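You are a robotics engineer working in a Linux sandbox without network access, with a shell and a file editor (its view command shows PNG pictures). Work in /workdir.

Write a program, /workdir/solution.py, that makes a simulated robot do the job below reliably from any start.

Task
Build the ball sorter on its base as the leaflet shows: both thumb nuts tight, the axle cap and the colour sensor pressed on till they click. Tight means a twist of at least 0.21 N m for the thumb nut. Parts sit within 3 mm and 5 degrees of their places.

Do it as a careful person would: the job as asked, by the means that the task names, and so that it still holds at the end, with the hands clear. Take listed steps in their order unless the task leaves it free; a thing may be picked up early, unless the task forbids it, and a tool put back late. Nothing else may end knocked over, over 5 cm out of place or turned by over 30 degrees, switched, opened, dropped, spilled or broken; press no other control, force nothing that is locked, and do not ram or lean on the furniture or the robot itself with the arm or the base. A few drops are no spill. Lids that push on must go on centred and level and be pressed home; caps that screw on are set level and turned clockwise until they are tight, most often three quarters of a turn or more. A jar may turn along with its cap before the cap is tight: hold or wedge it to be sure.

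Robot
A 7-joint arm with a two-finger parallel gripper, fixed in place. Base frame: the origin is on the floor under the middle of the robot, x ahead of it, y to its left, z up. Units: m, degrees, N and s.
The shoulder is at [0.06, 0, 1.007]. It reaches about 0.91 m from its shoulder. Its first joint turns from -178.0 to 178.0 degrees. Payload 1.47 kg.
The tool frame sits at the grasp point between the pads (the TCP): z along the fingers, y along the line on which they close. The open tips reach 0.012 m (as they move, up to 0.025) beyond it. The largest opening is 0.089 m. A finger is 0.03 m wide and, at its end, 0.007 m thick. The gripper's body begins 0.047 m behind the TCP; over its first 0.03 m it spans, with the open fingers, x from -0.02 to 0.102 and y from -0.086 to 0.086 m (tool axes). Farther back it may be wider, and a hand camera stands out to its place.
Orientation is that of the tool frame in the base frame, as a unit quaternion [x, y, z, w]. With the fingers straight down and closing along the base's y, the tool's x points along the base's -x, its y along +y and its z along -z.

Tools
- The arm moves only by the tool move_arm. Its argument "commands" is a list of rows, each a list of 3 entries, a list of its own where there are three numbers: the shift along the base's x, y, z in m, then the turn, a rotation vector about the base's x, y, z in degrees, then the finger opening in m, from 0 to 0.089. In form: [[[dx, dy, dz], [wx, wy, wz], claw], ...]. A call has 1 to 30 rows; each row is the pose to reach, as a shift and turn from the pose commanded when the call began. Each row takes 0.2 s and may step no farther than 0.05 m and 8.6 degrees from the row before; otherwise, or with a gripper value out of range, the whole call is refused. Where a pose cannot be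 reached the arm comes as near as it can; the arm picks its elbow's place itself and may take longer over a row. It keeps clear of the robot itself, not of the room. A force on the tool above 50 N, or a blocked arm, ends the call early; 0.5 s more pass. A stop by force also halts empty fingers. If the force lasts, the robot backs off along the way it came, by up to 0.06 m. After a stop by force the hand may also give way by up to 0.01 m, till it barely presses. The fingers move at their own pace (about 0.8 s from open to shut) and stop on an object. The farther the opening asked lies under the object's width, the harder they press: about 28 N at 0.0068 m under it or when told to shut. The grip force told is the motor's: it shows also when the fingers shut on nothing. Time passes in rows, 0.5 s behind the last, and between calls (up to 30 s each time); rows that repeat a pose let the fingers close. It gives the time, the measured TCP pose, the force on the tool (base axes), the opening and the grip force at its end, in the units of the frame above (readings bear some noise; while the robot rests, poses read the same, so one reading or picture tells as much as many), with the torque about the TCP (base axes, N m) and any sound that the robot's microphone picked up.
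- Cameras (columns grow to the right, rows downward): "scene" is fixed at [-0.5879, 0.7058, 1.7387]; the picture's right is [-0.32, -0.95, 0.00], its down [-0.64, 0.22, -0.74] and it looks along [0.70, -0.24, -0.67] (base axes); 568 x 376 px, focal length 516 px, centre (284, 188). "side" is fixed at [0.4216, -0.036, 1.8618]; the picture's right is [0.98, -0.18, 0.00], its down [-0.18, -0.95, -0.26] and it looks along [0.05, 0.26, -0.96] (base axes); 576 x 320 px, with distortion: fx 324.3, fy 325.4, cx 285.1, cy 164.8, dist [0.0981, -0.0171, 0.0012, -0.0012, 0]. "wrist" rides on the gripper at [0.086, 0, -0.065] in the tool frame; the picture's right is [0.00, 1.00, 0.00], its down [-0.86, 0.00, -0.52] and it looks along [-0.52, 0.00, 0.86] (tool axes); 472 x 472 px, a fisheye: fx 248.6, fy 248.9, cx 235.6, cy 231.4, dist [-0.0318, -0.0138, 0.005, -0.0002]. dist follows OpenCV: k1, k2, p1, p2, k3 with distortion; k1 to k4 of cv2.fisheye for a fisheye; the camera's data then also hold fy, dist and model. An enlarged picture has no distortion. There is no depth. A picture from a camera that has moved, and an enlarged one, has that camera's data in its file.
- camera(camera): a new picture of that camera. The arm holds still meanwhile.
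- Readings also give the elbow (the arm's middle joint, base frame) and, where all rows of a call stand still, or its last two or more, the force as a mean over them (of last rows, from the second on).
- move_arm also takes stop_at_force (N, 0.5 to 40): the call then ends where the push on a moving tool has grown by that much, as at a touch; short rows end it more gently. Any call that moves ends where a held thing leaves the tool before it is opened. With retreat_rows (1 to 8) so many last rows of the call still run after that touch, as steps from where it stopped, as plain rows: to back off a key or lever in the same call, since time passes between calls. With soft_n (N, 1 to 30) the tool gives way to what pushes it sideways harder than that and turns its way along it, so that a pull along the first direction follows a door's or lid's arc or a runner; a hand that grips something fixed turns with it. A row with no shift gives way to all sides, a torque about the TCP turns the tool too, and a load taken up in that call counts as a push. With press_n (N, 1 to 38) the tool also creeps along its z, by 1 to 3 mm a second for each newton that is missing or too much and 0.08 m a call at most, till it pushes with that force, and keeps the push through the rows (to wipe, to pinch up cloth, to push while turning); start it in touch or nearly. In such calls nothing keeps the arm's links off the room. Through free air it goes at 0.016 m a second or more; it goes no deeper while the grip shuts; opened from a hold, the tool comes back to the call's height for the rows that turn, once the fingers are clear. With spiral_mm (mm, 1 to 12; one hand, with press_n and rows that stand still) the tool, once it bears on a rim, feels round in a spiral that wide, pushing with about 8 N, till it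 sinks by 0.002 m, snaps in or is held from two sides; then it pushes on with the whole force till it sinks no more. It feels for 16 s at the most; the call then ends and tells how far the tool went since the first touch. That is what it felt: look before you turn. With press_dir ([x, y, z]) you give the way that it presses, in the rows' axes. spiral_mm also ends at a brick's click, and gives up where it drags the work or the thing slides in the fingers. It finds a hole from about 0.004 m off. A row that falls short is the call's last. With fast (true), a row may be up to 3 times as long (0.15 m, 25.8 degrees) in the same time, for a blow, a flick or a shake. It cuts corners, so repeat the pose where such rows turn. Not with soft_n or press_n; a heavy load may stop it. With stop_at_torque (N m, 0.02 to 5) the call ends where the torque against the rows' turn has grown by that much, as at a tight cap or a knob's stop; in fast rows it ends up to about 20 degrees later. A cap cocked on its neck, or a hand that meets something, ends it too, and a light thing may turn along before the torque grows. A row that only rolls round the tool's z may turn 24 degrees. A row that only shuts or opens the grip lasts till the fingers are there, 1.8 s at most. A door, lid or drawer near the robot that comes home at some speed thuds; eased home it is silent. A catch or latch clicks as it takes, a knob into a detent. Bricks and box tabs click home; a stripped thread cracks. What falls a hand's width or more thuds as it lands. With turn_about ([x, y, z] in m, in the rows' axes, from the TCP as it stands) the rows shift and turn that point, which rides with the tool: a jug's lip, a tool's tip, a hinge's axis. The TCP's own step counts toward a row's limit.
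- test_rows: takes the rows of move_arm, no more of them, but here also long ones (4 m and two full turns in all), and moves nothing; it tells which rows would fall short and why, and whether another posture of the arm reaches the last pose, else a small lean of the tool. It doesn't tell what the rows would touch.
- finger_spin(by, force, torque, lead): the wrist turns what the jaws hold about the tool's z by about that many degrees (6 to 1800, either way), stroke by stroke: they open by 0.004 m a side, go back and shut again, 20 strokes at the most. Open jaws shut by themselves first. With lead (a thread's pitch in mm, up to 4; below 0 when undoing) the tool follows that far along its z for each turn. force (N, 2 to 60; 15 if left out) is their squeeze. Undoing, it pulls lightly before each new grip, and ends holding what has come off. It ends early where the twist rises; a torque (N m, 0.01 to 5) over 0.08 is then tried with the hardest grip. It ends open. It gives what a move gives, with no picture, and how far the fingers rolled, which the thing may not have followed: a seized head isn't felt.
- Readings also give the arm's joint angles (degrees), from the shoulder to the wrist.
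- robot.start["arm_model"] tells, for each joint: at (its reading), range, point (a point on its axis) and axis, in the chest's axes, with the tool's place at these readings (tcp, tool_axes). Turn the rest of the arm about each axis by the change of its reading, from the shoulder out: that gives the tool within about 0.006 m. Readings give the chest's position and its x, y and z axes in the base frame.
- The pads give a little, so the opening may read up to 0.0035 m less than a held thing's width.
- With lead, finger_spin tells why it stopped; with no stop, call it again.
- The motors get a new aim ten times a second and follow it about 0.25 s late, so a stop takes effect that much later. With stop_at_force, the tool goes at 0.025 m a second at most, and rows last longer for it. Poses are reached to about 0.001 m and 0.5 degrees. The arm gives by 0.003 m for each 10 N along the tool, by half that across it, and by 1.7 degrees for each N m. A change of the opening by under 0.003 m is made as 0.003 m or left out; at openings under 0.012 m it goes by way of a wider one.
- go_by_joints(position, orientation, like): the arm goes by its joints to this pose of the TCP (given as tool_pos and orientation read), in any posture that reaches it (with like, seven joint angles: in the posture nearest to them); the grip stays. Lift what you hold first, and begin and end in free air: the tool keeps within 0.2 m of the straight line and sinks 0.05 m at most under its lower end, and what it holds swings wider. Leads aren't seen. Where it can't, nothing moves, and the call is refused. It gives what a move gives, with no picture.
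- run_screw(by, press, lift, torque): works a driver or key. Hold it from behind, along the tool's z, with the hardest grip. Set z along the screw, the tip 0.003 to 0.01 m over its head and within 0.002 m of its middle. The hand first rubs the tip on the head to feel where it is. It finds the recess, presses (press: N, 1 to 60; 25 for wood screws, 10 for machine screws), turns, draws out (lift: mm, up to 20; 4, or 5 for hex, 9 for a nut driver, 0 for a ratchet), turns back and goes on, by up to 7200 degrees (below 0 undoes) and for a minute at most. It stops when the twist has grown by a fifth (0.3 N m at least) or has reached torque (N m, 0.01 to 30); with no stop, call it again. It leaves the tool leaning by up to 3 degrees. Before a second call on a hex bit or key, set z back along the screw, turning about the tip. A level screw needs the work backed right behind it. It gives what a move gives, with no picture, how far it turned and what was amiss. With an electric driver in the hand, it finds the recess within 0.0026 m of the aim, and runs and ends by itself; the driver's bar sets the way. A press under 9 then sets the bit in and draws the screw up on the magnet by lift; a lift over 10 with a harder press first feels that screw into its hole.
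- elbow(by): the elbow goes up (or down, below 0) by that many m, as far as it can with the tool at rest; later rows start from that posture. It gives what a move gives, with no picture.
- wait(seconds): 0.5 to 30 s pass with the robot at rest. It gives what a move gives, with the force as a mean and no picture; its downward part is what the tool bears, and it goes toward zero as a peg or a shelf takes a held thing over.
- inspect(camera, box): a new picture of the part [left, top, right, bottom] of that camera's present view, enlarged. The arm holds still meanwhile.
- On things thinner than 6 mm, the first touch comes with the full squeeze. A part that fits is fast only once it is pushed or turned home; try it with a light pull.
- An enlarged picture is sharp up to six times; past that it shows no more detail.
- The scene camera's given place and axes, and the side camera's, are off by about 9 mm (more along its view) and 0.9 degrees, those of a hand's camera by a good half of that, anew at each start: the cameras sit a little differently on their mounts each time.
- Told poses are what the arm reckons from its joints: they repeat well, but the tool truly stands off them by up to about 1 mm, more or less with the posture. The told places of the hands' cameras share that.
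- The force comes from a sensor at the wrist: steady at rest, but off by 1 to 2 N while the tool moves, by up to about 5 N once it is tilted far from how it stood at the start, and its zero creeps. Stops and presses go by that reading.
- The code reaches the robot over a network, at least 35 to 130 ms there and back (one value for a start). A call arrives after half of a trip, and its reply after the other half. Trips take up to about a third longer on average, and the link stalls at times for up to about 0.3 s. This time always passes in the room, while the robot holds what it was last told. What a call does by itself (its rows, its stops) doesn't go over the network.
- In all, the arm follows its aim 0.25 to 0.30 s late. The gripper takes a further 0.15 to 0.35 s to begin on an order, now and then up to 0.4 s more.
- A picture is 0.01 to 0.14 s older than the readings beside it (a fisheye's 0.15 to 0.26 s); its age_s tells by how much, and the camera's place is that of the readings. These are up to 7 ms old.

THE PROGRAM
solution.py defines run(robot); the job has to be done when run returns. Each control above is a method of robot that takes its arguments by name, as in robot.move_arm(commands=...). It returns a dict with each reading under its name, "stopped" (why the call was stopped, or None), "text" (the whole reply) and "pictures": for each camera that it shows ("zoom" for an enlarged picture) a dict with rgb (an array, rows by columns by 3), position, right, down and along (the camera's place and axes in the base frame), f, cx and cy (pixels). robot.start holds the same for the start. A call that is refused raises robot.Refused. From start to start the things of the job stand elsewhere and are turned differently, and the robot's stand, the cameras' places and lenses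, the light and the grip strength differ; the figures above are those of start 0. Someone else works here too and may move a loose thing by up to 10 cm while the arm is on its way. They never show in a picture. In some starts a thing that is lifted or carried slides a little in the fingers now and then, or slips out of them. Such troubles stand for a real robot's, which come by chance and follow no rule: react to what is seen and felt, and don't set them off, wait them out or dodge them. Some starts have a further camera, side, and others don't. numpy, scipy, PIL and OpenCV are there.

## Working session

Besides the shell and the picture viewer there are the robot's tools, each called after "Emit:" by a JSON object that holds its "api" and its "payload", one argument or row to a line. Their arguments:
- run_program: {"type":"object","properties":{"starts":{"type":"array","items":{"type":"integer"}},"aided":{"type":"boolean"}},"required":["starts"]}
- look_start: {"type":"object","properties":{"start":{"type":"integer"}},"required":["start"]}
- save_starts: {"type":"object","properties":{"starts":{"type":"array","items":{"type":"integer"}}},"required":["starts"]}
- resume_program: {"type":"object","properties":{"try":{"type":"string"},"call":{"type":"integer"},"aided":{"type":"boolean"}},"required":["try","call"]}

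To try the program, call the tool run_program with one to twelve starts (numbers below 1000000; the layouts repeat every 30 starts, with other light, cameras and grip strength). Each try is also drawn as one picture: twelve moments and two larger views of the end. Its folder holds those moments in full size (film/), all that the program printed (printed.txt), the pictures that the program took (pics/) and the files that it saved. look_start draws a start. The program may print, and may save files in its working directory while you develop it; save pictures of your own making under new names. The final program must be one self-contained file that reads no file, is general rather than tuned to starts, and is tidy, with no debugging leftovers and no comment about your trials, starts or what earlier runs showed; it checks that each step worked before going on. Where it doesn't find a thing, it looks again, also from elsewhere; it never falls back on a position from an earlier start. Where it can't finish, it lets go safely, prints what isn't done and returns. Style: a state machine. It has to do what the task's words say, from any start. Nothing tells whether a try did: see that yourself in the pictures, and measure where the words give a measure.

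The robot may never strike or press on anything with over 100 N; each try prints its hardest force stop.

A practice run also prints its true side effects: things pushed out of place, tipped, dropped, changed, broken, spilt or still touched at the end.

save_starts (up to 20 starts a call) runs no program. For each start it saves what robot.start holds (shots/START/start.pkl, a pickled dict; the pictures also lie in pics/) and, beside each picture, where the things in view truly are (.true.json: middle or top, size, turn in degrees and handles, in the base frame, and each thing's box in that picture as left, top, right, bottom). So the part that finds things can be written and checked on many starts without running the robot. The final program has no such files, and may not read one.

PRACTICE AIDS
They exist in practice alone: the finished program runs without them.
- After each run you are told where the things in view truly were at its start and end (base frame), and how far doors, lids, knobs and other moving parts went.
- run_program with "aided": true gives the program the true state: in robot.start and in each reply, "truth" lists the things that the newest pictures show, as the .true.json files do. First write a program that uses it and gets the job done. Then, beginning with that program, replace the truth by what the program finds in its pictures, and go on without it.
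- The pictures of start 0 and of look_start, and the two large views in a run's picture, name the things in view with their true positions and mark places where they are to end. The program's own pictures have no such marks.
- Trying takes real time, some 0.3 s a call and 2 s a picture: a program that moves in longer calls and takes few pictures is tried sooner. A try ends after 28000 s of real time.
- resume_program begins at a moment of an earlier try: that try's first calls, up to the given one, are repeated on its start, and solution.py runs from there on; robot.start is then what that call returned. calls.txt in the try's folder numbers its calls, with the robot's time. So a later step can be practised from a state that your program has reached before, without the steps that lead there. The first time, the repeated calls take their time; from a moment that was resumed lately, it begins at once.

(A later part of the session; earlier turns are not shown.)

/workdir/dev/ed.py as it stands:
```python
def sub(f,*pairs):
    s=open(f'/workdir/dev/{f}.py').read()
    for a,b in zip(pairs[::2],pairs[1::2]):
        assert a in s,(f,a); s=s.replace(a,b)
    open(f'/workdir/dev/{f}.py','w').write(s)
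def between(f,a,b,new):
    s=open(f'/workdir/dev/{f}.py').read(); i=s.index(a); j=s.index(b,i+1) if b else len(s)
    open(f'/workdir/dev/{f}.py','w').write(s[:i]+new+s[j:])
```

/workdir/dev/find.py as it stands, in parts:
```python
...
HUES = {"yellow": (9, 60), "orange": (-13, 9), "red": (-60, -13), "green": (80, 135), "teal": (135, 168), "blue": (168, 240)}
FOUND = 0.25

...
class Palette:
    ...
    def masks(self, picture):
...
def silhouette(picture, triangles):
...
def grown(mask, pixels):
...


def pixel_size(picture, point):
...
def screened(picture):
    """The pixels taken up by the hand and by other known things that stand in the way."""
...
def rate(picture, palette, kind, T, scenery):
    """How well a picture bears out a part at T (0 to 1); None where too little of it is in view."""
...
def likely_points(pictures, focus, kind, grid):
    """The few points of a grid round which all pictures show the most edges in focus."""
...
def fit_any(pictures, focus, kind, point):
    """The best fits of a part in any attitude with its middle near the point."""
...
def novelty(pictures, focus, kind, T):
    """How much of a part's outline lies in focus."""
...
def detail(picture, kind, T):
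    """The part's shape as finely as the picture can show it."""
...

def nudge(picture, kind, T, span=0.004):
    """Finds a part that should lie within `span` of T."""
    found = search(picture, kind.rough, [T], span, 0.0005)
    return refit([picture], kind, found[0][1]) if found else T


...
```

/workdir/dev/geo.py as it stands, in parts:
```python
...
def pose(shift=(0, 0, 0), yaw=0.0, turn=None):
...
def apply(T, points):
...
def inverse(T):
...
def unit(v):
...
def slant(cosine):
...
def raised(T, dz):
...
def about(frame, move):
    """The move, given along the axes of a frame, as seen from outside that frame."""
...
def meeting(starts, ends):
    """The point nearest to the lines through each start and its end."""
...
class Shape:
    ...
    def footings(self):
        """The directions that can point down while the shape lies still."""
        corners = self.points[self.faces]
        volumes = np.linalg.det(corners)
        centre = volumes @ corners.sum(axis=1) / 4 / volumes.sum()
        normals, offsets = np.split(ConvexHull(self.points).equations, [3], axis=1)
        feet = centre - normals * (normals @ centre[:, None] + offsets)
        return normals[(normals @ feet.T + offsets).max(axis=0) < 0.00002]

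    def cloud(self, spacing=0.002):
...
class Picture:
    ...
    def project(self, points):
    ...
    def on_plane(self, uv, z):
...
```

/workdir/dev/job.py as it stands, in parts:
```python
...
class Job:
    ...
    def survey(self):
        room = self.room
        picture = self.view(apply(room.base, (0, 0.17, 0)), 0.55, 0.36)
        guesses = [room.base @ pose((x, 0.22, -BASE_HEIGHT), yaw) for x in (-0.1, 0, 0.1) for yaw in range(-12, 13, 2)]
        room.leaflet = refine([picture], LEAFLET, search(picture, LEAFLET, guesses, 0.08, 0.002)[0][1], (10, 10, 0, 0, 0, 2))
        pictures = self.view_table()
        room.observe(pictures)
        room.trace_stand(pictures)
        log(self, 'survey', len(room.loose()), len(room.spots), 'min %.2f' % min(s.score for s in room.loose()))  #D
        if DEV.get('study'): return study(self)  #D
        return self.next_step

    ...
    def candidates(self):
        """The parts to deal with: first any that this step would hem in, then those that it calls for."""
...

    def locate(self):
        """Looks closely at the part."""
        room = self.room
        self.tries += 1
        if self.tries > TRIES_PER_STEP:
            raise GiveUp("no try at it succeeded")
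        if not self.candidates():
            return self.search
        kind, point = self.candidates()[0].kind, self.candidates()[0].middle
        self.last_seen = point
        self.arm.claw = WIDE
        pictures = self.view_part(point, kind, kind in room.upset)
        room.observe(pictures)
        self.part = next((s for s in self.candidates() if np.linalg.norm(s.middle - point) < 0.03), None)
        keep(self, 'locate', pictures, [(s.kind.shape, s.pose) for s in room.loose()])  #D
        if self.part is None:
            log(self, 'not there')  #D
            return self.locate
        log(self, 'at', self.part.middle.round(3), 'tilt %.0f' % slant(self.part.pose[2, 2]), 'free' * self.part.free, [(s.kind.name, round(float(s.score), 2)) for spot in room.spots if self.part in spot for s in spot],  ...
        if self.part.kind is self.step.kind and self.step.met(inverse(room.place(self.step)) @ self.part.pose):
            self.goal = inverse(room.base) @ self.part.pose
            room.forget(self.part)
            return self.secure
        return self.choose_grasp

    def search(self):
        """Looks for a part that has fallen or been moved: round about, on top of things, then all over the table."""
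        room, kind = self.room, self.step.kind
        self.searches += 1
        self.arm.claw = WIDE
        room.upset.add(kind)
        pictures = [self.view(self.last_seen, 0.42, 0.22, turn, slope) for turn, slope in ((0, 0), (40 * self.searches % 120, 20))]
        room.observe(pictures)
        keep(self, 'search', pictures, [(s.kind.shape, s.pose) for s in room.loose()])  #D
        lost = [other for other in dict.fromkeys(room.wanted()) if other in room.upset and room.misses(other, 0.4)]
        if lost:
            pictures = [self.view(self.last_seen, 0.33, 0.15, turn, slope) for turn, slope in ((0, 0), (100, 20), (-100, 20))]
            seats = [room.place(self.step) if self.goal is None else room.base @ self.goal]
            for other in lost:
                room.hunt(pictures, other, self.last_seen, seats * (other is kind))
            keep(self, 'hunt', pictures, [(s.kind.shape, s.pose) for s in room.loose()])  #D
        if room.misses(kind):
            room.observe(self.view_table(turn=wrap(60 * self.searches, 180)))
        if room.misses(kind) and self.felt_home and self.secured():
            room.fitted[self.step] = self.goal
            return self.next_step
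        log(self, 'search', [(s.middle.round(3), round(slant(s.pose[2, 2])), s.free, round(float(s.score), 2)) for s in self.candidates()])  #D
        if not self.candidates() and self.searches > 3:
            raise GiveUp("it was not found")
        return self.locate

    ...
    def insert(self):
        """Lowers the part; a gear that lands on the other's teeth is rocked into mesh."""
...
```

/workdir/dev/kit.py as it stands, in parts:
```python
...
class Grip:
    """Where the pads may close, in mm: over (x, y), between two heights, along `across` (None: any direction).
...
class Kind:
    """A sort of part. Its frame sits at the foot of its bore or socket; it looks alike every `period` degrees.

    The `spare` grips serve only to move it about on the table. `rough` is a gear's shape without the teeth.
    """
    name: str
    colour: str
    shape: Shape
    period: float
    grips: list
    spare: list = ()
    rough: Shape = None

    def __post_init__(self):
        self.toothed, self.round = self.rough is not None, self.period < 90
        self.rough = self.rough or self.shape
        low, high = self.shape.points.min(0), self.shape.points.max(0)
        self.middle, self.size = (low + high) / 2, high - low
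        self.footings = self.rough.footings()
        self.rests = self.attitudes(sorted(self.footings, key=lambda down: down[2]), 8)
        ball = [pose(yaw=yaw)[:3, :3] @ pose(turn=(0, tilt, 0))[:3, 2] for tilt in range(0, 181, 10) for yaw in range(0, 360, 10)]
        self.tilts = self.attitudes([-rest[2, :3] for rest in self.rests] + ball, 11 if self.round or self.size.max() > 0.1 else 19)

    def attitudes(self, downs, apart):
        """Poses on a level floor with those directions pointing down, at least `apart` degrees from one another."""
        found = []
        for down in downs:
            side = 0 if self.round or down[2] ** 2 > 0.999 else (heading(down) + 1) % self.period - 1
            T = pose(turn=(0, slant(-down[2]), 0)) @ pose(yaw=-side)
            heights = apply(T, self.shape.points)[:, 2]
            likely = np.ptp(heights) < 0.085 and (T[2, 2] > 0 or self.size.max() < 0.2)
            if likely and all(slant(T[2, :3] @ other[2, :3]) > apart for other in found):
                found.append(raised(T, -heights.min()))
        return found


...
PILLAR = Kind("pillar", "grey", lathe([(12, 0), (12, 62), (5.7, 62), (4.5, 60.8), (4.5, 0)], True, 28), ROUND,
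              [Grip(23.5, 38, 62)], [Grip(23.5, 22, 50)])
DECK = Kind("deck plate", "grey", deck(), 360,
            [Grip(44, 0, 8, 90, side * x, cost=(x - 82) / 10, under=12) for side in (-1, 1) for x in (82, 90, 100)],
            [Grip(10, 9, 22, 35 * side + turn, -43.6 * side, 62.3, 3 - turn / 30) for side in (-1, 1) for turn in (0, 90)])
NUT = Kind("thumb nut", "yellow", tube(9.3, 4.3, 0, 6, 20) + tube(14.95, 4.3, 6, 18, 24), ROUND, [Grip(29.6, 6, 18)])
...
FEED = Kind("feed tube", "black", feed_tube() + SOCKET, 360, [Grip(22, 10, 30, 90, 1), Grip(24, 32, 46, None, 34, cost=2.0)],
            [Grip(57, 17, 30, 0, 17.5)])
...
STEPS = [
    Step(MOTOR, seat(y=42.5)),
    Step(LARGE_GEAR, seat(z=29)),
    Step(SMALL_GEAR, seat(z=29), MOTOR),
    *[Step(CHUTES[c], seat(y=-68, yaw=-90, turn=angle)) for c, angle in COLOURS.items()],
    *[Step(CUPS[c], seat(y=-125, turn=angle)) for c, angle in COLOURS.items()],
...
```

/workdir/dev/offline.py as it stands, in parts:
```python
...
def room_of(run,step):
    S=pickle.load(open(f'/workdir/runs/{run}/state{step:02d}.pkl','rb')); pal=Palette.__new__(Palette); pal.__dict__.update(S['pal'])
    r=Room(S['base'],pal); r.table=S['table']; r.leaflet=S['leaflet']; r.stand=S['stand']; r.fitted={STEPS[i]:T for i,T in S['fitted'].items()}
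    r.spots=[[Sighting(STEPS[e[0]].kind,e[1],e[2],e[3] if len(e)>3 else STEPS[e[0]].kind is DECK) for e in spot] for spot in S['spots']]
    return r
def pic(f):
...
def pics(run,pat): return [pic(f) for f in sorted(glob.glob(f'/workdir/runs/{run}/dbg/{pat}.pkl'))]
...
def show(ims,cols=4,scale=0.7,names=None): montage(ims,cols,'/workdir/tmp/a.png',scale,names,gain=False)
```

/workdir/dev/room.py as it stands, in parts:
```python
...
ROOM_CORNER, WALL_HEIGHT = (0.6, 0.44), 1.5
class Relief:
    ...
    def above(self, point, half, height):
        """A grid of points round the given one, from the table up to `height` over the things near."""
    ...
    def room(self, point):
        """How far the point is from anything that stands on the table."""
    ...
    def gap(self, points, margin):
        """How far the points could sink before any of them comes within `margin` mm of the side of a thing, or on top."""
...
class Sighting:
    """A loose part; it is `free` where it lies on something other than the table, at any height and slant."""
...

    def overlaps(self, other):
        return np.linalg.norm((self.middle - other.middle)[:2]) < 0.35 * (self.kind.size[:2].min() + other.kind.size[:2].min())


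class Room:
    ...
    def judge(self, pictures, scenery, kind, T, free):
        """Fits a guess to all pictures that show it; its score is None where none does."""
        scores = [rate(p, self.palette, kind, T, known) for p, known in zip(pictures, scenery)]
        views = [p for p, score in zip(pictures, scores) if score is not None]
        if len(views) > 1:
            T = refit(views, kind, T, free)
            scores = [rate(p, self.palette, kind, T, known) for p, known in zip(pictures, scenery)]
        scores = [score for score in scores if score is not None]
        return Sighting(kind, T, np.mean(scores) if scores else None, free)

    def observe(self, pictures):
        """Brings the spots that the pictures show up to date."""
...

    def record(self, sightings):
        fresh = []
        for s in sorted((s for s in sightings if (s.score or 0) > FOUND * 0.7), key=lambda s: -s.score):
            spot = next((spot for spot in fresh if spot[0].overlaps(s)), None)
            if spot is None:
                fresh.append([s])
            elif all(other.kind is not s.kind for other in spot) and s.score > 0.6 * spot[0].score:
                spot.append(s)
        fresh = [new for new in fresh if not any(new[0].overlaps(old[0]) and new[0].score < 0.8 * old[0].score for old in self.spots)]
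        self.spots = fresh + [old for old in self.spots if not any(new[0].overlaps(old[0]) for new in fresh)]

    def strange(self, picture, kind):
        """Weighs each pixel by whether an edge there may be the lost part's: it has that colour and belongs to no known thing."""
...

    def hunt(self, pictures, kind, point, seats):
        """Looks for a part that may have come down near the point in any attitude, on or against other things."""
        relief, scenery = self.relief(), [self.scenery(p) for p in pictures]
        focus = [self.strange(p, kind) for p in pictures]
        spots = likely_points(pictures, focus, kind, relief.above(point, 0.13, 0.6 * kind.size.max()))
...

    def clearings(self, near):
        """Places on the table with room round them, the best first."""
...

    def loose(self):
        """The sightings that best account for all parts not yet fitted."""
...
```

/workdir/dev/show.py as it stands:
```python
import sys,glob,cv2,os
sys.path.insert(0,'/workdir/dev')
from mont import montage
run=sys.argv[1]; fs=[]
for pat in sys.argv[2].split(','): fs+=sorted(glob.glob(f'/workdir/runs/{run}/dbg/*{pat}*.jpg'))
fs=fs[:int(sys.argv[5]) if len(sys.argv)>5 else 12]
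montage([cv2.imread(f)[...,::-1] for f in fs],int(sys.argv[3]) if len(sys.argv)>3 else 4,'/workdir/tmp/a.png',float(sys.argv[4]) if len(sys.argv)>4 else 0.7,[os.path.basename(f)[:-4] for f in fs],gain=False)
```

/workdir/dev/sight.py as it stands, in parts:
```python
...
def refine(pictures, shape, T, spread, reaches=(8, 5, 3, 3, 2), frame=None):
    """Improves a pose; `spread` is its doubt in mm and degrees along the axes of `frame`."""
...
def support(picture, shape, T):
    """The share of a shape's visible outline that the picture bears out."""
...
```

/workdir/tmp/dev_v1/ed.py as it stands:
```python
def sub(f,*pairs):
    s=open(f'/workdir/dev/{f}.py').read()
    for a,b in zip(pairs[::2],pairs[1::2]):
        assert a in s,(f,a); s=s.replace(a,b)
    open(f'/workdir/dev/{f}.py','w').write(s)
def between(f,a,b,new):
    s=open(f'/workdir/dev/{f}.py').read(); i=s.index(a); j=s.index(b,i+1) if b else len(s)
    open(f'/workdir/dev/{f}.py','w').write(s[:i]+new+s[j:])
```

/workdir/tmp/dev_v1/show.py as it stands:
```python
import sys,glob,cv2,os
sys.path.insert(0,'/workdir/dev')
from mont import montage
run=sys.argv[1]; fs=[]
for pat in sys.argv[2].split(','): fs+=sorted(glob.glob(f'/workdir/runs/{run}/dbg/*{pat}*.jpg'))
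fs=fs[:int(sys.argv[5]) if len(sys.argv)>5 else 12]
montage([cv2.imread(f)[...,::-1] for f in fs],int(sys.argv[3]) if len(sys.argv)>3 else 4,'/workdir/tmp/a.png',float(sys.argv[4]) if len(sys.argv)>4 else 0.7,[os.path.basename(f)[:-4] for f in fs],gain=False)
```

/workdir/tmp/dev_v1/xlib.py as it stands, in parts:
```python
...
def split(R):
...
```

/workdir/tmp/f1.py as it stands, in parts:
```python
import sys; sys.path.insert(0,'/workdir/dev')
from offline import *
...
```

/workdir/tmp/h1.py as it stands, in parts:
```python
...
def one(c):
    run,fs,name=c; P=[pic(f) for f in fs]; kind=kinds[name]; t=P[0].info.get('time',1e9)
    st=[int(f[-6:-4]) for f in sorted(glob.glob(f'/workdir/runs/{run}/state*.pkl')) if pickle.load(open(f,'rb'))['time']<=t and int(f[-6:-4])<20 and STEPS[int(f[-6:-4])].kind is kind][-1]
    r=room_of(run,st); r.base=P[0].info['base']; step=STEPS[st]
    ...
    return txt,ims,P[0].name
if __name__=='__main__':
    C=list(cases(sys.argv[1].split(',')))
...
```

```bash
cd /workdir && cat > tmp/e40.py <<'E'
import sys; sys.path.insert(0,'/workdir/dev')
from ed import *
sub('geo',
'''        return normals[(normals @ feet.T + offsets).max(axis=0) < 0.00002]
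''','''        depths = -(normals @ self.points.T + offsets)
        wide = [np.ptp(self.points[depth < 0.0003], axis=0).max() > depth.max() / 8 for depth in depths]
        return normals[((normals @ feet.T + offsets).max(axis=0) < 0.00002) & wide]
''')
sub('kit',
'''    The `spare` grips serve only to move it about on the table. `rough` is a gear's shape without the teeth.
''','''    The `spare` grips serve only to move it about on the table. `rough` is a gear's shape without the teeth.
    A part that never `inverts` is too big to land on its head, or is the same either way up.
''',
'''    rough: Shape = None

''','''    rough: Shape = None
    inverts: bool = True

''',
'''(T[2, 2] > 0 or self.size.max() < 0.2)''','''(T[2, 2] > -0.01 or self.inverts)''',
'''[Grip(23.5, 38, 62)], [Grip(23.5, 22, 50)])''','''[Grip(23.5, 38, 62)], [Grip(23.5, 22, 50)], inverts=False)''',
'''for side in (-1, 1) for turn in (0, 90)])''','''for side in (-1, 1) for turn in (0, 90)],
            inverts=False)''')
sub('find','FOUND = 0.25','FOUND, SURE = 0.25, 0.55')
sub('room',
'''    def record(self, sightings):
        fresh = []
        for s in sorted((s for s in sightings if (s.score or 0) > FOUND * 0.7), key=lambda s: -s.score):
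''','''    def plausible(self, point):
        """Tells whether a loose part can be there: over the table and not behind the leaflet."""
        (x, y, _), (across, behind, _) = apply(inverse(self.base), point), apply(inverse(self.leaflet), point)
        return abs(x) < 0.68 and -0.32 < y < ROOM_CORNER[1] and (abs(across) > 0.24 or behind < 0.01)

    def record(self, sightings):
        fresh = []
        for s in sorted((s for s in sightings if (s.score or 0) > FOUND * 0.7 and self.plausible(s.middle)), key=lambda s: -s.score):
''')
between('room','    def hunt(','    def clearings(','''    def hunt(self, pictures, kind, point, span, seats=()):
        """Looks for a part that may have come down near the point in any attitude, on or against other things."""
        doubtful = [spot for spot in self.spots if spot[0].kind is kind and spot[0].score < SURE
                    and np.linalg.norm((spot[0].middle - point)[:2]) < span]
        self.spots = [spot for spot in self.spots if spot not in doubtful]
        relief, scenery = self.relief(), [self.scenery(p) for p in pictures]
        focus = [self.strange(p, kind) for p in pictures]
        places = likely_points(pictures, focus, kind, relief.above(point, span, 0.6 * kind.size.max()))
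        places += [apply(T, kind.middle) for T in seats if np.linalg.norm((T[:3, 3] - point)[:2]) < span]
        guesses = [*seats, *(T for place in places for T in fit_any(pictures, focus, kind, place))]
        sightings = [self.judge(pictures, scenery, kind, T, True) for T in guesses]
        cloud = kind.rough.cloud(0.004)
        sightings = [s for s in sightings if (s.score or 0) > FOUND * 1.3 and relief.gap(apply(s.pose, cloud), 3) < 0.005
                     and novelty(pictures, focus, kind, s.pose) > 0.5
                     and all(s.score > spot[0].score + 0.06 for spot in doubtful if spot[0].overlaps(s))]
        self.debug = sightings  #D
        self.spots += doubtful
        best = max(sightings, key=lambda s: s.score, default=None)
        if best:
            self.spots = [spot for spot in self.spots
                          if not (spot[0].overlaps(best) and (spot in doubtful or spot[0].score < FOUND * 1.6))] + [[best]]

''')
sub('job',
'''        room.observe(pictures)
        self.part = next((s for s in self.candidates() if np.linalg.norm(s.middle - point) < 0.03), None)
''','''        room.observe(pictures)
        if kind in room.upset and not any(s.score > SURE for s in self.candidates_near(point)):
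            room.hunt(pictures, kind, point, 0.05)
        self.part = next(iter(self.candidates_near(point)), None)
''',
'''    def locate(self):
''','''    def candidates_near(self, point):
        return [s for s in self.candidates() if np.linalg.norm(s.middle - point) < 0.03]

    def locate(self):
''',
'room.hunt(pictures, other, self.last_seen, seats * (other is kind))','room.hunt(pictures, other, self.last_seen, 0.13, seats * (other is kind))')
E
python3 tmp/e40.py && OMP_NUM_THREADS=1 python3 tmp/f1.py | cut -c1-130
cat > tmp/h2.py <<'E'
"""offline test of locate with upset kinds: all 4-picture locate sets"""
import sys; sys.path.insert(0,'/workdir/dev')
from offline import *
import re,os
from multiprocessing import Pool
kinds={s.kind.name.replace(' ',''):s.kind for s in STEPS}
def cases(pats):
    for pat in pats:
        for run in sorted(glob.glob('/workdir/runs/'+pat)):
            fs=sorted(glob.glob(run+'/dbg/*_locate.pkl')); groups={}
            for f in fs: groups.setdefault(pickle.load(open(f,'rb'))['time'],[]).append(f)
            for g in groups.values():
                if len(g)==4: yield os.path.basename(run),g,os.path.basename(g[0]).split('_')[1]
def one(c):
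    run,fs,name=c; P=[pic(f) for f in fs]; kind=kinds[name]; t=P[0].info['time']
    st=[int(f[-6:-4]) for f in sorted(glob.glob(f'/workdir/runs/{run}/state*.pkl')) if pickle.load(open(f,'rb'))['time']<=t and int(f[-6:-4])<20 and STEPS[int(f[-6:-4])].kind is kind][-1]
    r=room_of(run,st); r.base=P[0].info['base']; seen=P[0].info['poses']; r.upset={kind}
    point=meeting([p.camera[:3,3] for p in P],[p.on_plane(p.size/2,0.7) for p in P])
    r.spots=[sp for sp in r.spots if sp[0].kind is not kind or (np.linalg.norm(sp[0].middle-point)>0.03 and any(np.linalg.norm((sp[0].pose-T)[:3,3])<0.005 for T in seen))]
    tr=[x for p in P for x in (p.truth or []) if x['name'].split()[-1]==kind.name.split()[-1] and ('gear' not in kind.name or x['name']==kind.name)]
    tr=min(tr,key=lambda x:np.linalg.norm(x['centre']-point)) if tr else None
    if tr is None or np.linalg.norm(tr['centre']-point)>0.05: tr=None
    def state():
        S=[s for s in r.loose() if s.kind is kind and np.linalg.norm(s.middle-point)<0.03]
        if not S: return None,'none'
        s=S[0]; return s,'%.2f t%.0f%s'%(s.score,slant(s.pose[2,2]),' free'*s.free)+(' d%.0f'%(1000*np.linalg.norm(tr['centre']-s.middle)) if tr else '')
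    r.observe(P); s,a=state(); t0=time.time(); b=''
    if not s or s.score<SURE: r.hunt(P,kind,point,0.05); s,b=state()
    return '%s %s %s true %s | %s | %s (%.0fs)'%(run[:3]+run[9:],P[0].name[:3],name,tr and tr['tilt'],a,b if b!=a else '=',time.time()-t0)
if __name__=='__main__':
    C=list(cases(sys.argv[1].split(','))); print(len(C))
    with Pool(2) as pool:
        for r in pool.imap(one,C): print(r,flush=True)
E
OMP_NUM_THREADS=1 timeout 560 python3 tmp/h2.py '032*'
```

```text
motor 28 ['0°(tip 45)', '90°(tip 24)']
large gear 10 ['0°(tip 73)', '90°(tip 0)', '122°(tip 0)', '180°(tip 12)']
small gear 10 ['0°(tip 66)', '90°(tip 9)', '129°(tip 9)', '180°(tip 26)']
red chute 85 ['0°(tip 25)', '54°(tip 26)', '64°(tip 29)', '90°(tip 61)', '90°(tip 61)', '167°(tip 27)']
green chute 85 ['0°(tip 25)', '54°(tip 26)', '64°(tip 29)', '90°(tip 61)', '90°(tip 61)', '167°(tip 27)']
blue chute 85 ['0°(tip 25)', '54°(tip 26)', '64°(tip 29)', '90°(tip 61)', '90°(tip 61)', '167°(tip 27)']
red cup 9 ['0°(tip 64)', '90°(tip 0)', '180°(tip 51)']
green cup 9 ['0°(tip 64)', '90°(tip 0)', '180°(tip 51)']
blue cup 9 ['0°(tip 64)', '90°(tip 0)', '180°(tip 51)']
pillar 5 ['0°(tip 21)', '90°(tip 0)']
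deck plate 9 ['0°(tip 87)']
thumb nut 9 ['0°(tip 41)', '46°(tip 0)', '90°(tip 0)', '180°(tip 64)']
pocket disc 20 ['0°(tip 82)', '180°(tip 30)']
axle cap 9 ['0°(tip 49)', '90°(tip 10)', '180°(tip 45)']
sensor bracket 88 ['0°(tip 35)', '90°(tip 52)', '90°(tip 38)', '90°(tip 37)', '90°(tip 52)', '148°(tip 15)']
colour sensor 90 ['0°(tip 48)', '90°(tip 42)', '90°(tip 24)', '90°(tip 24)', '90°(tip 42)', '179°(tip -36)']
feed tube 88 ['0°(tip 20)', '31°(tip 12)', '90°(tip 26)', '90°(tip 41)', '90°(tip 41)', '143°(tip 0)', '143°(tip 0)', '154°(tip 21
hopper 10 ['0°(tip 34)', '73°(tip 4)', '180°(tip 56)']
38
03212 071 deckplate true 0 | 0.63 t0 free d2 |  (0s)
03214 005 motor true 90 | none | 0.61 t90 free d1 (14s)
03214 009 motor true None | none | = (12s)
03214 018 motor true 90 | none | 0.58 t91 free d1 (16s)
03214 022 motor true None | none | = (16s)
03214 026 motor true None | none | = (12s)
03214 035 motor true None | none | = (26s)
03214 039 motor true 90 | none | 0.60 t91 free d1 (35s)
03214 044 motor true 109 | none | 0.57 t107 free d1 (20s)
03214 053 motor true 109 | none | 0.51 t110 free d1 (16s)
03214 058 motor true 0 | 0.50 t0 d1 | = (4s)
03214 063 motor true None | none | = (12s)
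03214 067 motor true 0 | 0.49 t0 d1 | = (4s)
03214 137 deckplate true None | none | = (8s)
03214 144 deckplate true 8 | 0.68 t8 free d1 |  (0s)
03214 177 sensorbracket true 0 | 0.45 t0 d1 | 0.52 t0 free d1 (8s)
03214 190 coloursensor true None | 0.50 t90 | = (5s)
03214 195 coloursensor true None | 0.47 t0 | 0.64 t0 free (12s)
03220 005 motor true 0 | 0.46 t0 d1 | = (6s)
03220 041 bluechute true 0 | 0.50 t0 d1 | 0.72 t0 free d2 (33s)
03220 067 pillar true 0 | 0.45 t0 d1 | 0.52 t0 free d2 (4s)
03220 072 pillar true 90 | none | 0.54 t90 free d2 (4s)
03220 076 pillar true None | none | = (6s)
03220 080 pillar true 90 | 0.43 t90 d1 | = (3s)
03220 085 pillar true None | none | = (7s)
03220 089 pillar true None | 0.34 t0 | 0.59 t0 free (3s)
03220 094 pillar true None | 0.36 t90 | 0.53 t90 free (6s)
03220 099 pillar true None | 0.44 t0 | 0.53 t1 free (4s)
03220 107 pillar true 0 | 0.43 t0 d1 | 0.62 t0 free d1 (4s)
03220 140 pocketdisc true 0 | 0.61 t0 d1 |  (0s)
03220 145 pocketdisc true None | none | = (10s)
03220 149 pocketdisc true 0 | 0.76 t0 d1 |  (0s)
03220 156 pocketdisc true 0 | 0.66 t0 d1 |  (0s)
03221 047 greencup true 0 | 0.78 t0 d1 |  (0s)
03221 055 bluecup true 0 | 0.72 t0 d0 |  (0s)
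03221 125 feedtube true 0 | 0.26 t0 d1 | = (21s)
0326 005 motor true 0 | 0.53 t0 d2 | = (5s)
0326 092 pocketdisc true 0 | 0.58 t0 d1 |  (0s)
```

```bash
cd /workdir && cat > tmp/e41.py <<'E'
import sys; sys.path.insert(0,'/workdir/dev')
from ed import *
sub('room',
'''    def overlaps(self, other):
''','''    def grounded(self, floor):
        """The same sighting set flat on the floor, if it very nearly lies so."""
        down = min(self.kind.footings @ self.pose[:3, :3].T, key=lambda down: down[2])
        T = about(pose(self.middle), pose(turn=np.degrees(np.cross(down, (0, 0, -1))))) @ self.pose
        gap = apply(T, self.kind.shape.points)[:, 2].min() - floor
        return Sighting(self.kind, raised(T, -gap), self.score) if slant(-down[2]) < 7 and abs(gap) < 0.002 else self

    def overlaps(self, other):
''',
'''            self.spots = [spot for spot in self.spots
                          if not (spot[0].overlaps(best) and (spot in doubtful or spot[0].score < FOUND * 1.6))] + [[best]]
''','''            beaten = doubtful + [spot for spot in self.spots if spot[0].score < FOUND * 1.6]
            self.spots = [spot for spot in self.spots if not (spot in beaten and spot[0].overlaps(best))]
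            self.spots.append([best.grounded(self.table)])
''')
E
python3 tmp/e41.py; OMP_NUM_THREADS=1 timeout 570 python3 tmp/h2.py '030*,032_start20'
```

```text
53
03011 093 pocketdisc true 0 | 0.51 t0 d1 | = (10s)
03011 109 axlecap true None | 0.43 t0 | = (10s)
03011 114 axlecap true None | 0.35 t180 | = (7s)
03011 121 axlecap true None | 0.42 t0 | = (11s)
03013 084 thumbnut true None | 0.70 t0 |  (0s)
03013 116 feedtube true 0 | 0.60 t0 d1 |  (0s)
03013 129 hopper true 0 | 0.56 t0 d1 |  (0s)
03017 089 deckplate true 12 | none | 0.57 t12 free d2 (30s)
03017 094 deckplate true None | none | = (8s)
03017 098 deckplate true 173 | 0.56 t7 free d15 |  (0s)
03017 103 deckplate true 90 | none | = (10s)
03017 108 deckplate true 0 | 0.44 t0 free d3 | = (13s)
03017 113 deckplate true None | none | = (6s)
03017 117 deckplate true 0 | 0.65 t0 free d2 |  (0s)
03017 122 deckplate true None | none | = (6s)
03017 126 deckplate true 0 | 0.68 t0 free d3 |  (0s)
03017 131 deckplate true None | none | = (9s)
03017 135 deckplate true 0 | 0.65 t0 free d3 |  (0s)
03017 140 deckplate true None | none | = (11s)
03017 144 deckplate true 13 | 0.63 t13 free d3 |  (0s)
03017 151 deckplate true 0 | 0.68 t0 free d3 |  (0s)
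03025 109 coloursensor true None | 0.65 t0 |  (0s)
03025 114 coloursensor true None | 0.64 t0 |  (0s)
03025 118 coloursensor true None | 0.58 t0 |  (0s)
03025 122 coloursensor true None | 0.45 t0 | 0.59 t0 (11s)
03025 126 coloursensor true None | 0.40 t0 | 0.55 t0 (14s)
03025 130 coloursensor true None | 0.60 t0 |  (0s)
03025 134 coloursensor true None | 0.57 t0 |  (0s)
03025 138 coloursensor true None | 0.60 t0 |  (0s)
03025 142 coloursensor true None | 0.57 t0 |  (0s)
03025 146 coloursensor true None | 0.60 t0 |  (0s)
03025 150 coloursensor true None | 0.66 t0 |  (0s)
03025 154 coloursensor true None | 0.60 t0 |  (0s)
03025 158 coloursensor true None | 0.58 t0 |  (0s)
03025 162 coloursensor true None | 0.49 t0 | = (15s)
03025 166 coloursensor true None | 0.49 t0 | = (12s)
0303 029 greenchute true 0 | 0.56 t0 d1 |  (0s)
0303 135 feedtube true 0 | 0.49 t0 d2 | = (20s)
03220 005 motor true 0 | 0.46 t0 d1 | = (7s)
03220 041 bluechute true 0 | 0.50 t0 d1 | 0.72 t0 d1 (36s)
03220 067 pillar true 0 | 0.45 t0 d1 | 0.52 t0 d2 (5s)
03220 072 pillar true 90 | none | 0.54 t90 d1 (4s)
03220 076 pillar true None | none | = (8s)
03220 080 pillar true 90 | 0.43 t90 d1 | = (3s)
03220 085 pillar true None | none | = (8s)
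03220 089 pillar true None | 0.34 t0 | 0.59 t0 (4s)
03220 094 pillar true None | 0.36 t90 | 0.53 t90 (7s)
03220 099 pillar true None | 0.44 t0 | 0.53 t0 (4s)
03220 107 pillar true 0 | 0.43 t0 d1 | 0.62 t0 d1 (4s)
03220 140 pocketdisc true 0 | 0.61 t0 d1 |  (0s)
03220 145 pocketdisc true None | none | = (10s)
03220 149 pocketdisc true 0 | 0.76 t0 d1 |  (0s)
03220 156 pocketdisc true 0 | 0.66 t0 d1 |  (0s)
```

```bash
cd /workdir && python3 dev/build.py && python3 dev/show.py 032_start21 '12[5-8]*' 4 0.55 4; cat tmp/sum.py
```

```text
import sys,re,glob,os
for d in sorted(glob.glob('/workdir/runs/%s*'%sys.argv[1]),key=lambda d:(d.split('_')[0],int(d.split('start')[-1]))):
    if not os.path.exists(d+'/log.txt'): continue
    L=open(d+'/log.txt').read().split('\n'); out=[]
    for l in L:
        m=re.match(r'\s*(\d+) +(.*?): (DROPPED|search|not there|no grasp|blocked|wrong width|laid|go failed|spiral|probe|hemmed|twist|wiggle)',l)
        if m:
            k=m[2].split()[-1][:6] if m[2].split() else ''
            if out and out[-1][0]==k: out[-1][1].append(m[3].split()[0][:5])
            else: out.append((k,[m[3].split()[0][:5]],m[1]))
        if 'leant' in l or 'thud' in l or 'crack' in l: out.append(('!',[l.strip()[:60]],''))
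    end=[l for l in L if 'report end' in l]
    print(d.split('/')[-1],L[-2][:5],' '.join('%s@%s[%s]'%(k,t,','.join(v)) for k,v,t in out)[:700],'|',end[-1].split('report end')[1][:250] if end else ('reviewed' if any(' review ' in l for l in L) else 'NO END'))
```

View /workdir/tmp/a.png

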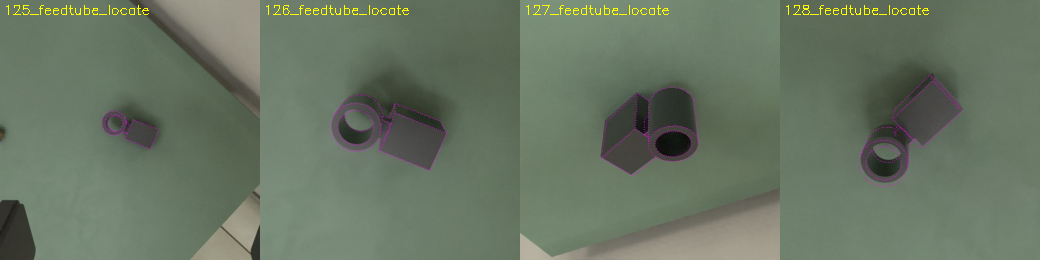

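```bash
cd /workdir && grep -h survey runs/03[02]*/log.txt | awk '{print $NF}' | tr '\n' ' '; grep -h " at \[" runs/03[02]*/log.txt | grep -o "\[('[a-z ]*', 0\.[0-3][0-9]*)" | sort | uniq -c | tr '\n' ' '; grep "feed tube" runs/032_start21/log.txt | cut -c1-150; cat > tmp/f3.py <<'E'
import sys; sys.path.insert(0,'/workdir/dev')
from offline import *
r=room_of('032_start21',18); P=pics('032_start21','12[5-8]*'); kind=FEED
ims=[]
for picture in P:
    T=min(picture.info['poses'],key=lambda T:np.linalg.norm(picture.project(T[:3,3])-picture.size/2))
    triangles = kind.rough.triangles(T); scenery=r.scenery(picture)
    upward = unit(np.cross(triangles[:, 1] - triangles[:, 0], triangles[:, 2] - triangles[:, 0]))[:, 2] > 0.3
    body, top = silhouette(picture, triangles), silhouette(picture, triangles[upward])
    pixel = pixel_size(picture, T[:3, 3]); mask = r.palette.masks(picture)[kind.colour]
    around = grown(body, 0.006 / pixel) & ~grown(body, 0.002 / pixel) & ~screened(picture) & ~scenery
    light = picture.tone.mean(2)
    alike = mask[around] & (np.abs(light[around] - np.median(light[top])) < 0.45)
    print('fill %.2f spill %.2f sup %.2f'%(mask[top].mean(),alike.sum()/around.sum(),support(picture,kind.shape,T)))
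    m=r.palette.masks(picture); ims.append((np.dstack([mask,m['table'],m['grey']])*255).astype(np.uint8))
print(r.palette.__dict__)
show(ims,4,0.55)
E
python3 tmp/f3.py
```

```text
0.40 0.50 0.44 0.46 0.40 0.50 0.51 0.51 0.37 0.45 0.51 0.47 0.37 0.48 0.43 0.38 0.47 0.42       1 [('axle cap', 0.35)       1 [('deck plate', 0.38)       1 [('feed tube', 0.26)       1 [('feed tube', 0.38)       1 [('motor', 0.3)       2 [('pillar', 0.36)       1 [('red chute', 0.39)  1250 feed tube: not there
 1278 feed tube: search [(array([ 0.769, -0.034,  0.763]), 0, False, 0.38)]
 1315 feed tube: at [ 0.769 -0.034  0.763] tilt 0  [('feed tube', 0.26)] TRUE d [1.3, -0.2, 0.2] tilt 0
 1315 feed tube: grasp feed tube fit w 22 cost 3.4 lean 0 roll -110
 1330 feed tube: pre (-1.2 0.4 0.0 | 0.0 0.0 -1.2) sup 0.80 J [7.3, 61.1, -25.2, 49.3, 23.2, 73.3, 101.5]
 1346 feed tube: held (-2.0 -0.6 -0.0 | -0.1 0.1 0.0) sup 0.76 0.76 TRUE d [1.1, 0.4, -0.4] tilt 0
 1351 feed tube: insert entry 15.0 (-0.1 0.3 -11.5 | -0.0 -0.0 -0.1) F [0.2, -0.1, -0.8] stopped in row 13: t base (-0.1 -0.1 0.1 | 0.0 0.0 -0.1) 0.67
 1357 feed tube: probe -1 0 (-0.8 -0.1 0.5 | -0.0 -0.0 -0.2)
 1360 feed tube: verify (0.0 -0.2 0.0 | 0.0 0.0 -0.1) sup 0.75 TRUE d [0.5, 0.1, -0.1] tilt 0
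 1360 feed tube: report  feed tube [-0.2, -1.1, 0.0] t0 y0
 1425 hopper: report  feed tube [0.8, -0.8, -0.0] t0 y0; hopper [0.5, -1.0, -0.0] t0 y15
 1430 : review feed tube 111 0.59 0.69
fill 0.96 spill 0.26 sup 0.62
fill 0.96 spill 0.26 sup 0.45
fill 0.99 spill 0.24 sup 0.59
fill 0.88 spill 0.23 sup 0.22
{'grey': array([0.04710722, 0.02642155, 4.899755  ], dtype=float32), 'table': array([0.        , 0.20400953, 4.425867  ], dtype=float32)}
```

View /workdir/tmp/a.png

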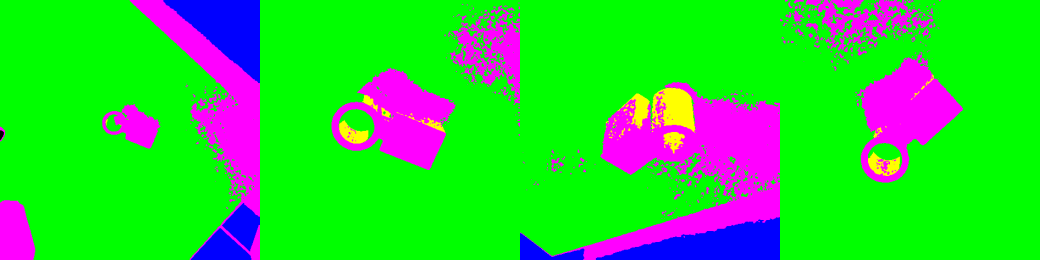

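```bash
cd /workdir && cat > tmp/e42.py <<'E'
import sys; sys.path.insert(0,'/workdir/dev')
from ed import *
sub('room',
'''            scores = [rate(p, self.palette, kind, T, known) for p, known in zip(pictures, scenery)]
        scores = [score''','''            scores = [None if score is None else rate(p, self.palette, kind, as_seen(p, kind, T), known)
                      for p, known, score in zip(pictures, scenery, scores)]
        scores = [score''')
sub('find',
'''def nudge(''','''def as_seen(picture, kind, T):
    """The pose shifted by the little that the arm's own error displaces things in one picture."""
    return refine([picture], detail(picture, kind, T), T, (0.5, 0.5, 0, 0, 0, 0), (3, 2))


def nudge(''')
E
python3 tmp/e42.py; OMP_NUM_THREADS=1 timeout 570 python3 tmp/h2.py '032*,030_start11'
```

```text
42
03212 071 deckplate true 0 | 0.70 t0 free d2 |  (0s)
03214 005 motor true 90 | none | 0.67 t90 free d1 (15s)
03214 009 motor true None | none | = (12s)
03214 018 motor true 90 | none | 0.65 t89 free d1 (15s)
03214 022 motor true None | none | = (14s)
03214 026 motor true None | none | = (9s)
03214 035 motor true None | none | = (9s)
03214 039 motor true 90 | none | 0.64 t91 free d1 (16s)
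03214 044 motor true 109 | none | 0.62 t108 free d1 (16s)
03214 053 motor true 109 | none | 0.58 t111 free d1 (13s)
03214 058 motor true 0 | 0.59 t0 d1 |  (0s)
03214 063 motor true None | none | = (10s)
03214 067 motor true 0 | 0.52 t0 d1 | = (5s)
03214 137 deckplate true None | none | = (7s)
03214 144 deckplate true 8 | 0.71 t8 free d1 |  (0s)
03214 177 sensorbracket true 0 | 0.68 t0 d1 |  (0s)
03214 190 coloursensor true None | 0.64 t90 |  (0s)
03214 195 coloursensor true None | 0.68 t0 |  (0s)
03220 005 motor true 0 | 0.55 t0 d1 | = (5s)
03220 041 bluechute true 0 | 0.74 t0 d1 |  (0s)
03220 067 pillar true 0 | 0.64 t0 d1 |  (0s)
03220 072 pillar true 90 | 0.54 t90 d1 | = (3s)
03220 076 pillar true None | none | = (8s)
03220 080 pillar true 90 | 0.53 t90 d1 | = (4s)
03220 085 pillar true None | none | = (8s)
03220 089 pillar true None | 0.62 t0 |  (0s)
03220 094 pillar true None | 0.53 t90 | = (8s)
03220 099 pillar true None | 0.64 t0 |  (0s)
03220 107 pillar true 0 | 0.62 t0 d1 |  (0s)
03220 140 pocketdisc true 0 | 0.82 t0 d1 |  (0s)
03220 145 pocketdisc true None | none | = (14s)
03220 149 pocketdisc true 0 | 0.84 t0 d1 |  (0s)
03220 156 pocketdisc true 0 | 0.72 t0 d1 |  (0s)
03221 047 greencup true 0 | 0.81 t0 d1 |  (0s)
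03221 055 bluecup true 0 | 0.82 t0 d0 |  (0s)
03221 125 feedtube true 0 | 0.33 t0 d1 | 0.39 t0 d1 (18s)
0326 005 motor true 0 | 0.56 t0 d2 |  (0s)
0326 092 pocketdisc true 0 | 0.74 t0 d1 |  (0s)
03011 093 pocketdisc true 0 | 0.77 t0 d1 |  (0s)
03011 109 axlecap true None | 0.52 t0 | = (7s)
03011 114 axlecap true None | 0.42 t180 | = (8s)
03011 121 axlecap true None | 0.52 t0 | = (9s)
```

```bash
cd /workdir && sed -i 's/FOUND, SURE = 0.25, 0.55/FOUND, SURE = 0.25, 0.6/' dev/find.py && python3 dev/build.py && cp solution.py tmp/sol_033.py
```

```text
(no output)
```

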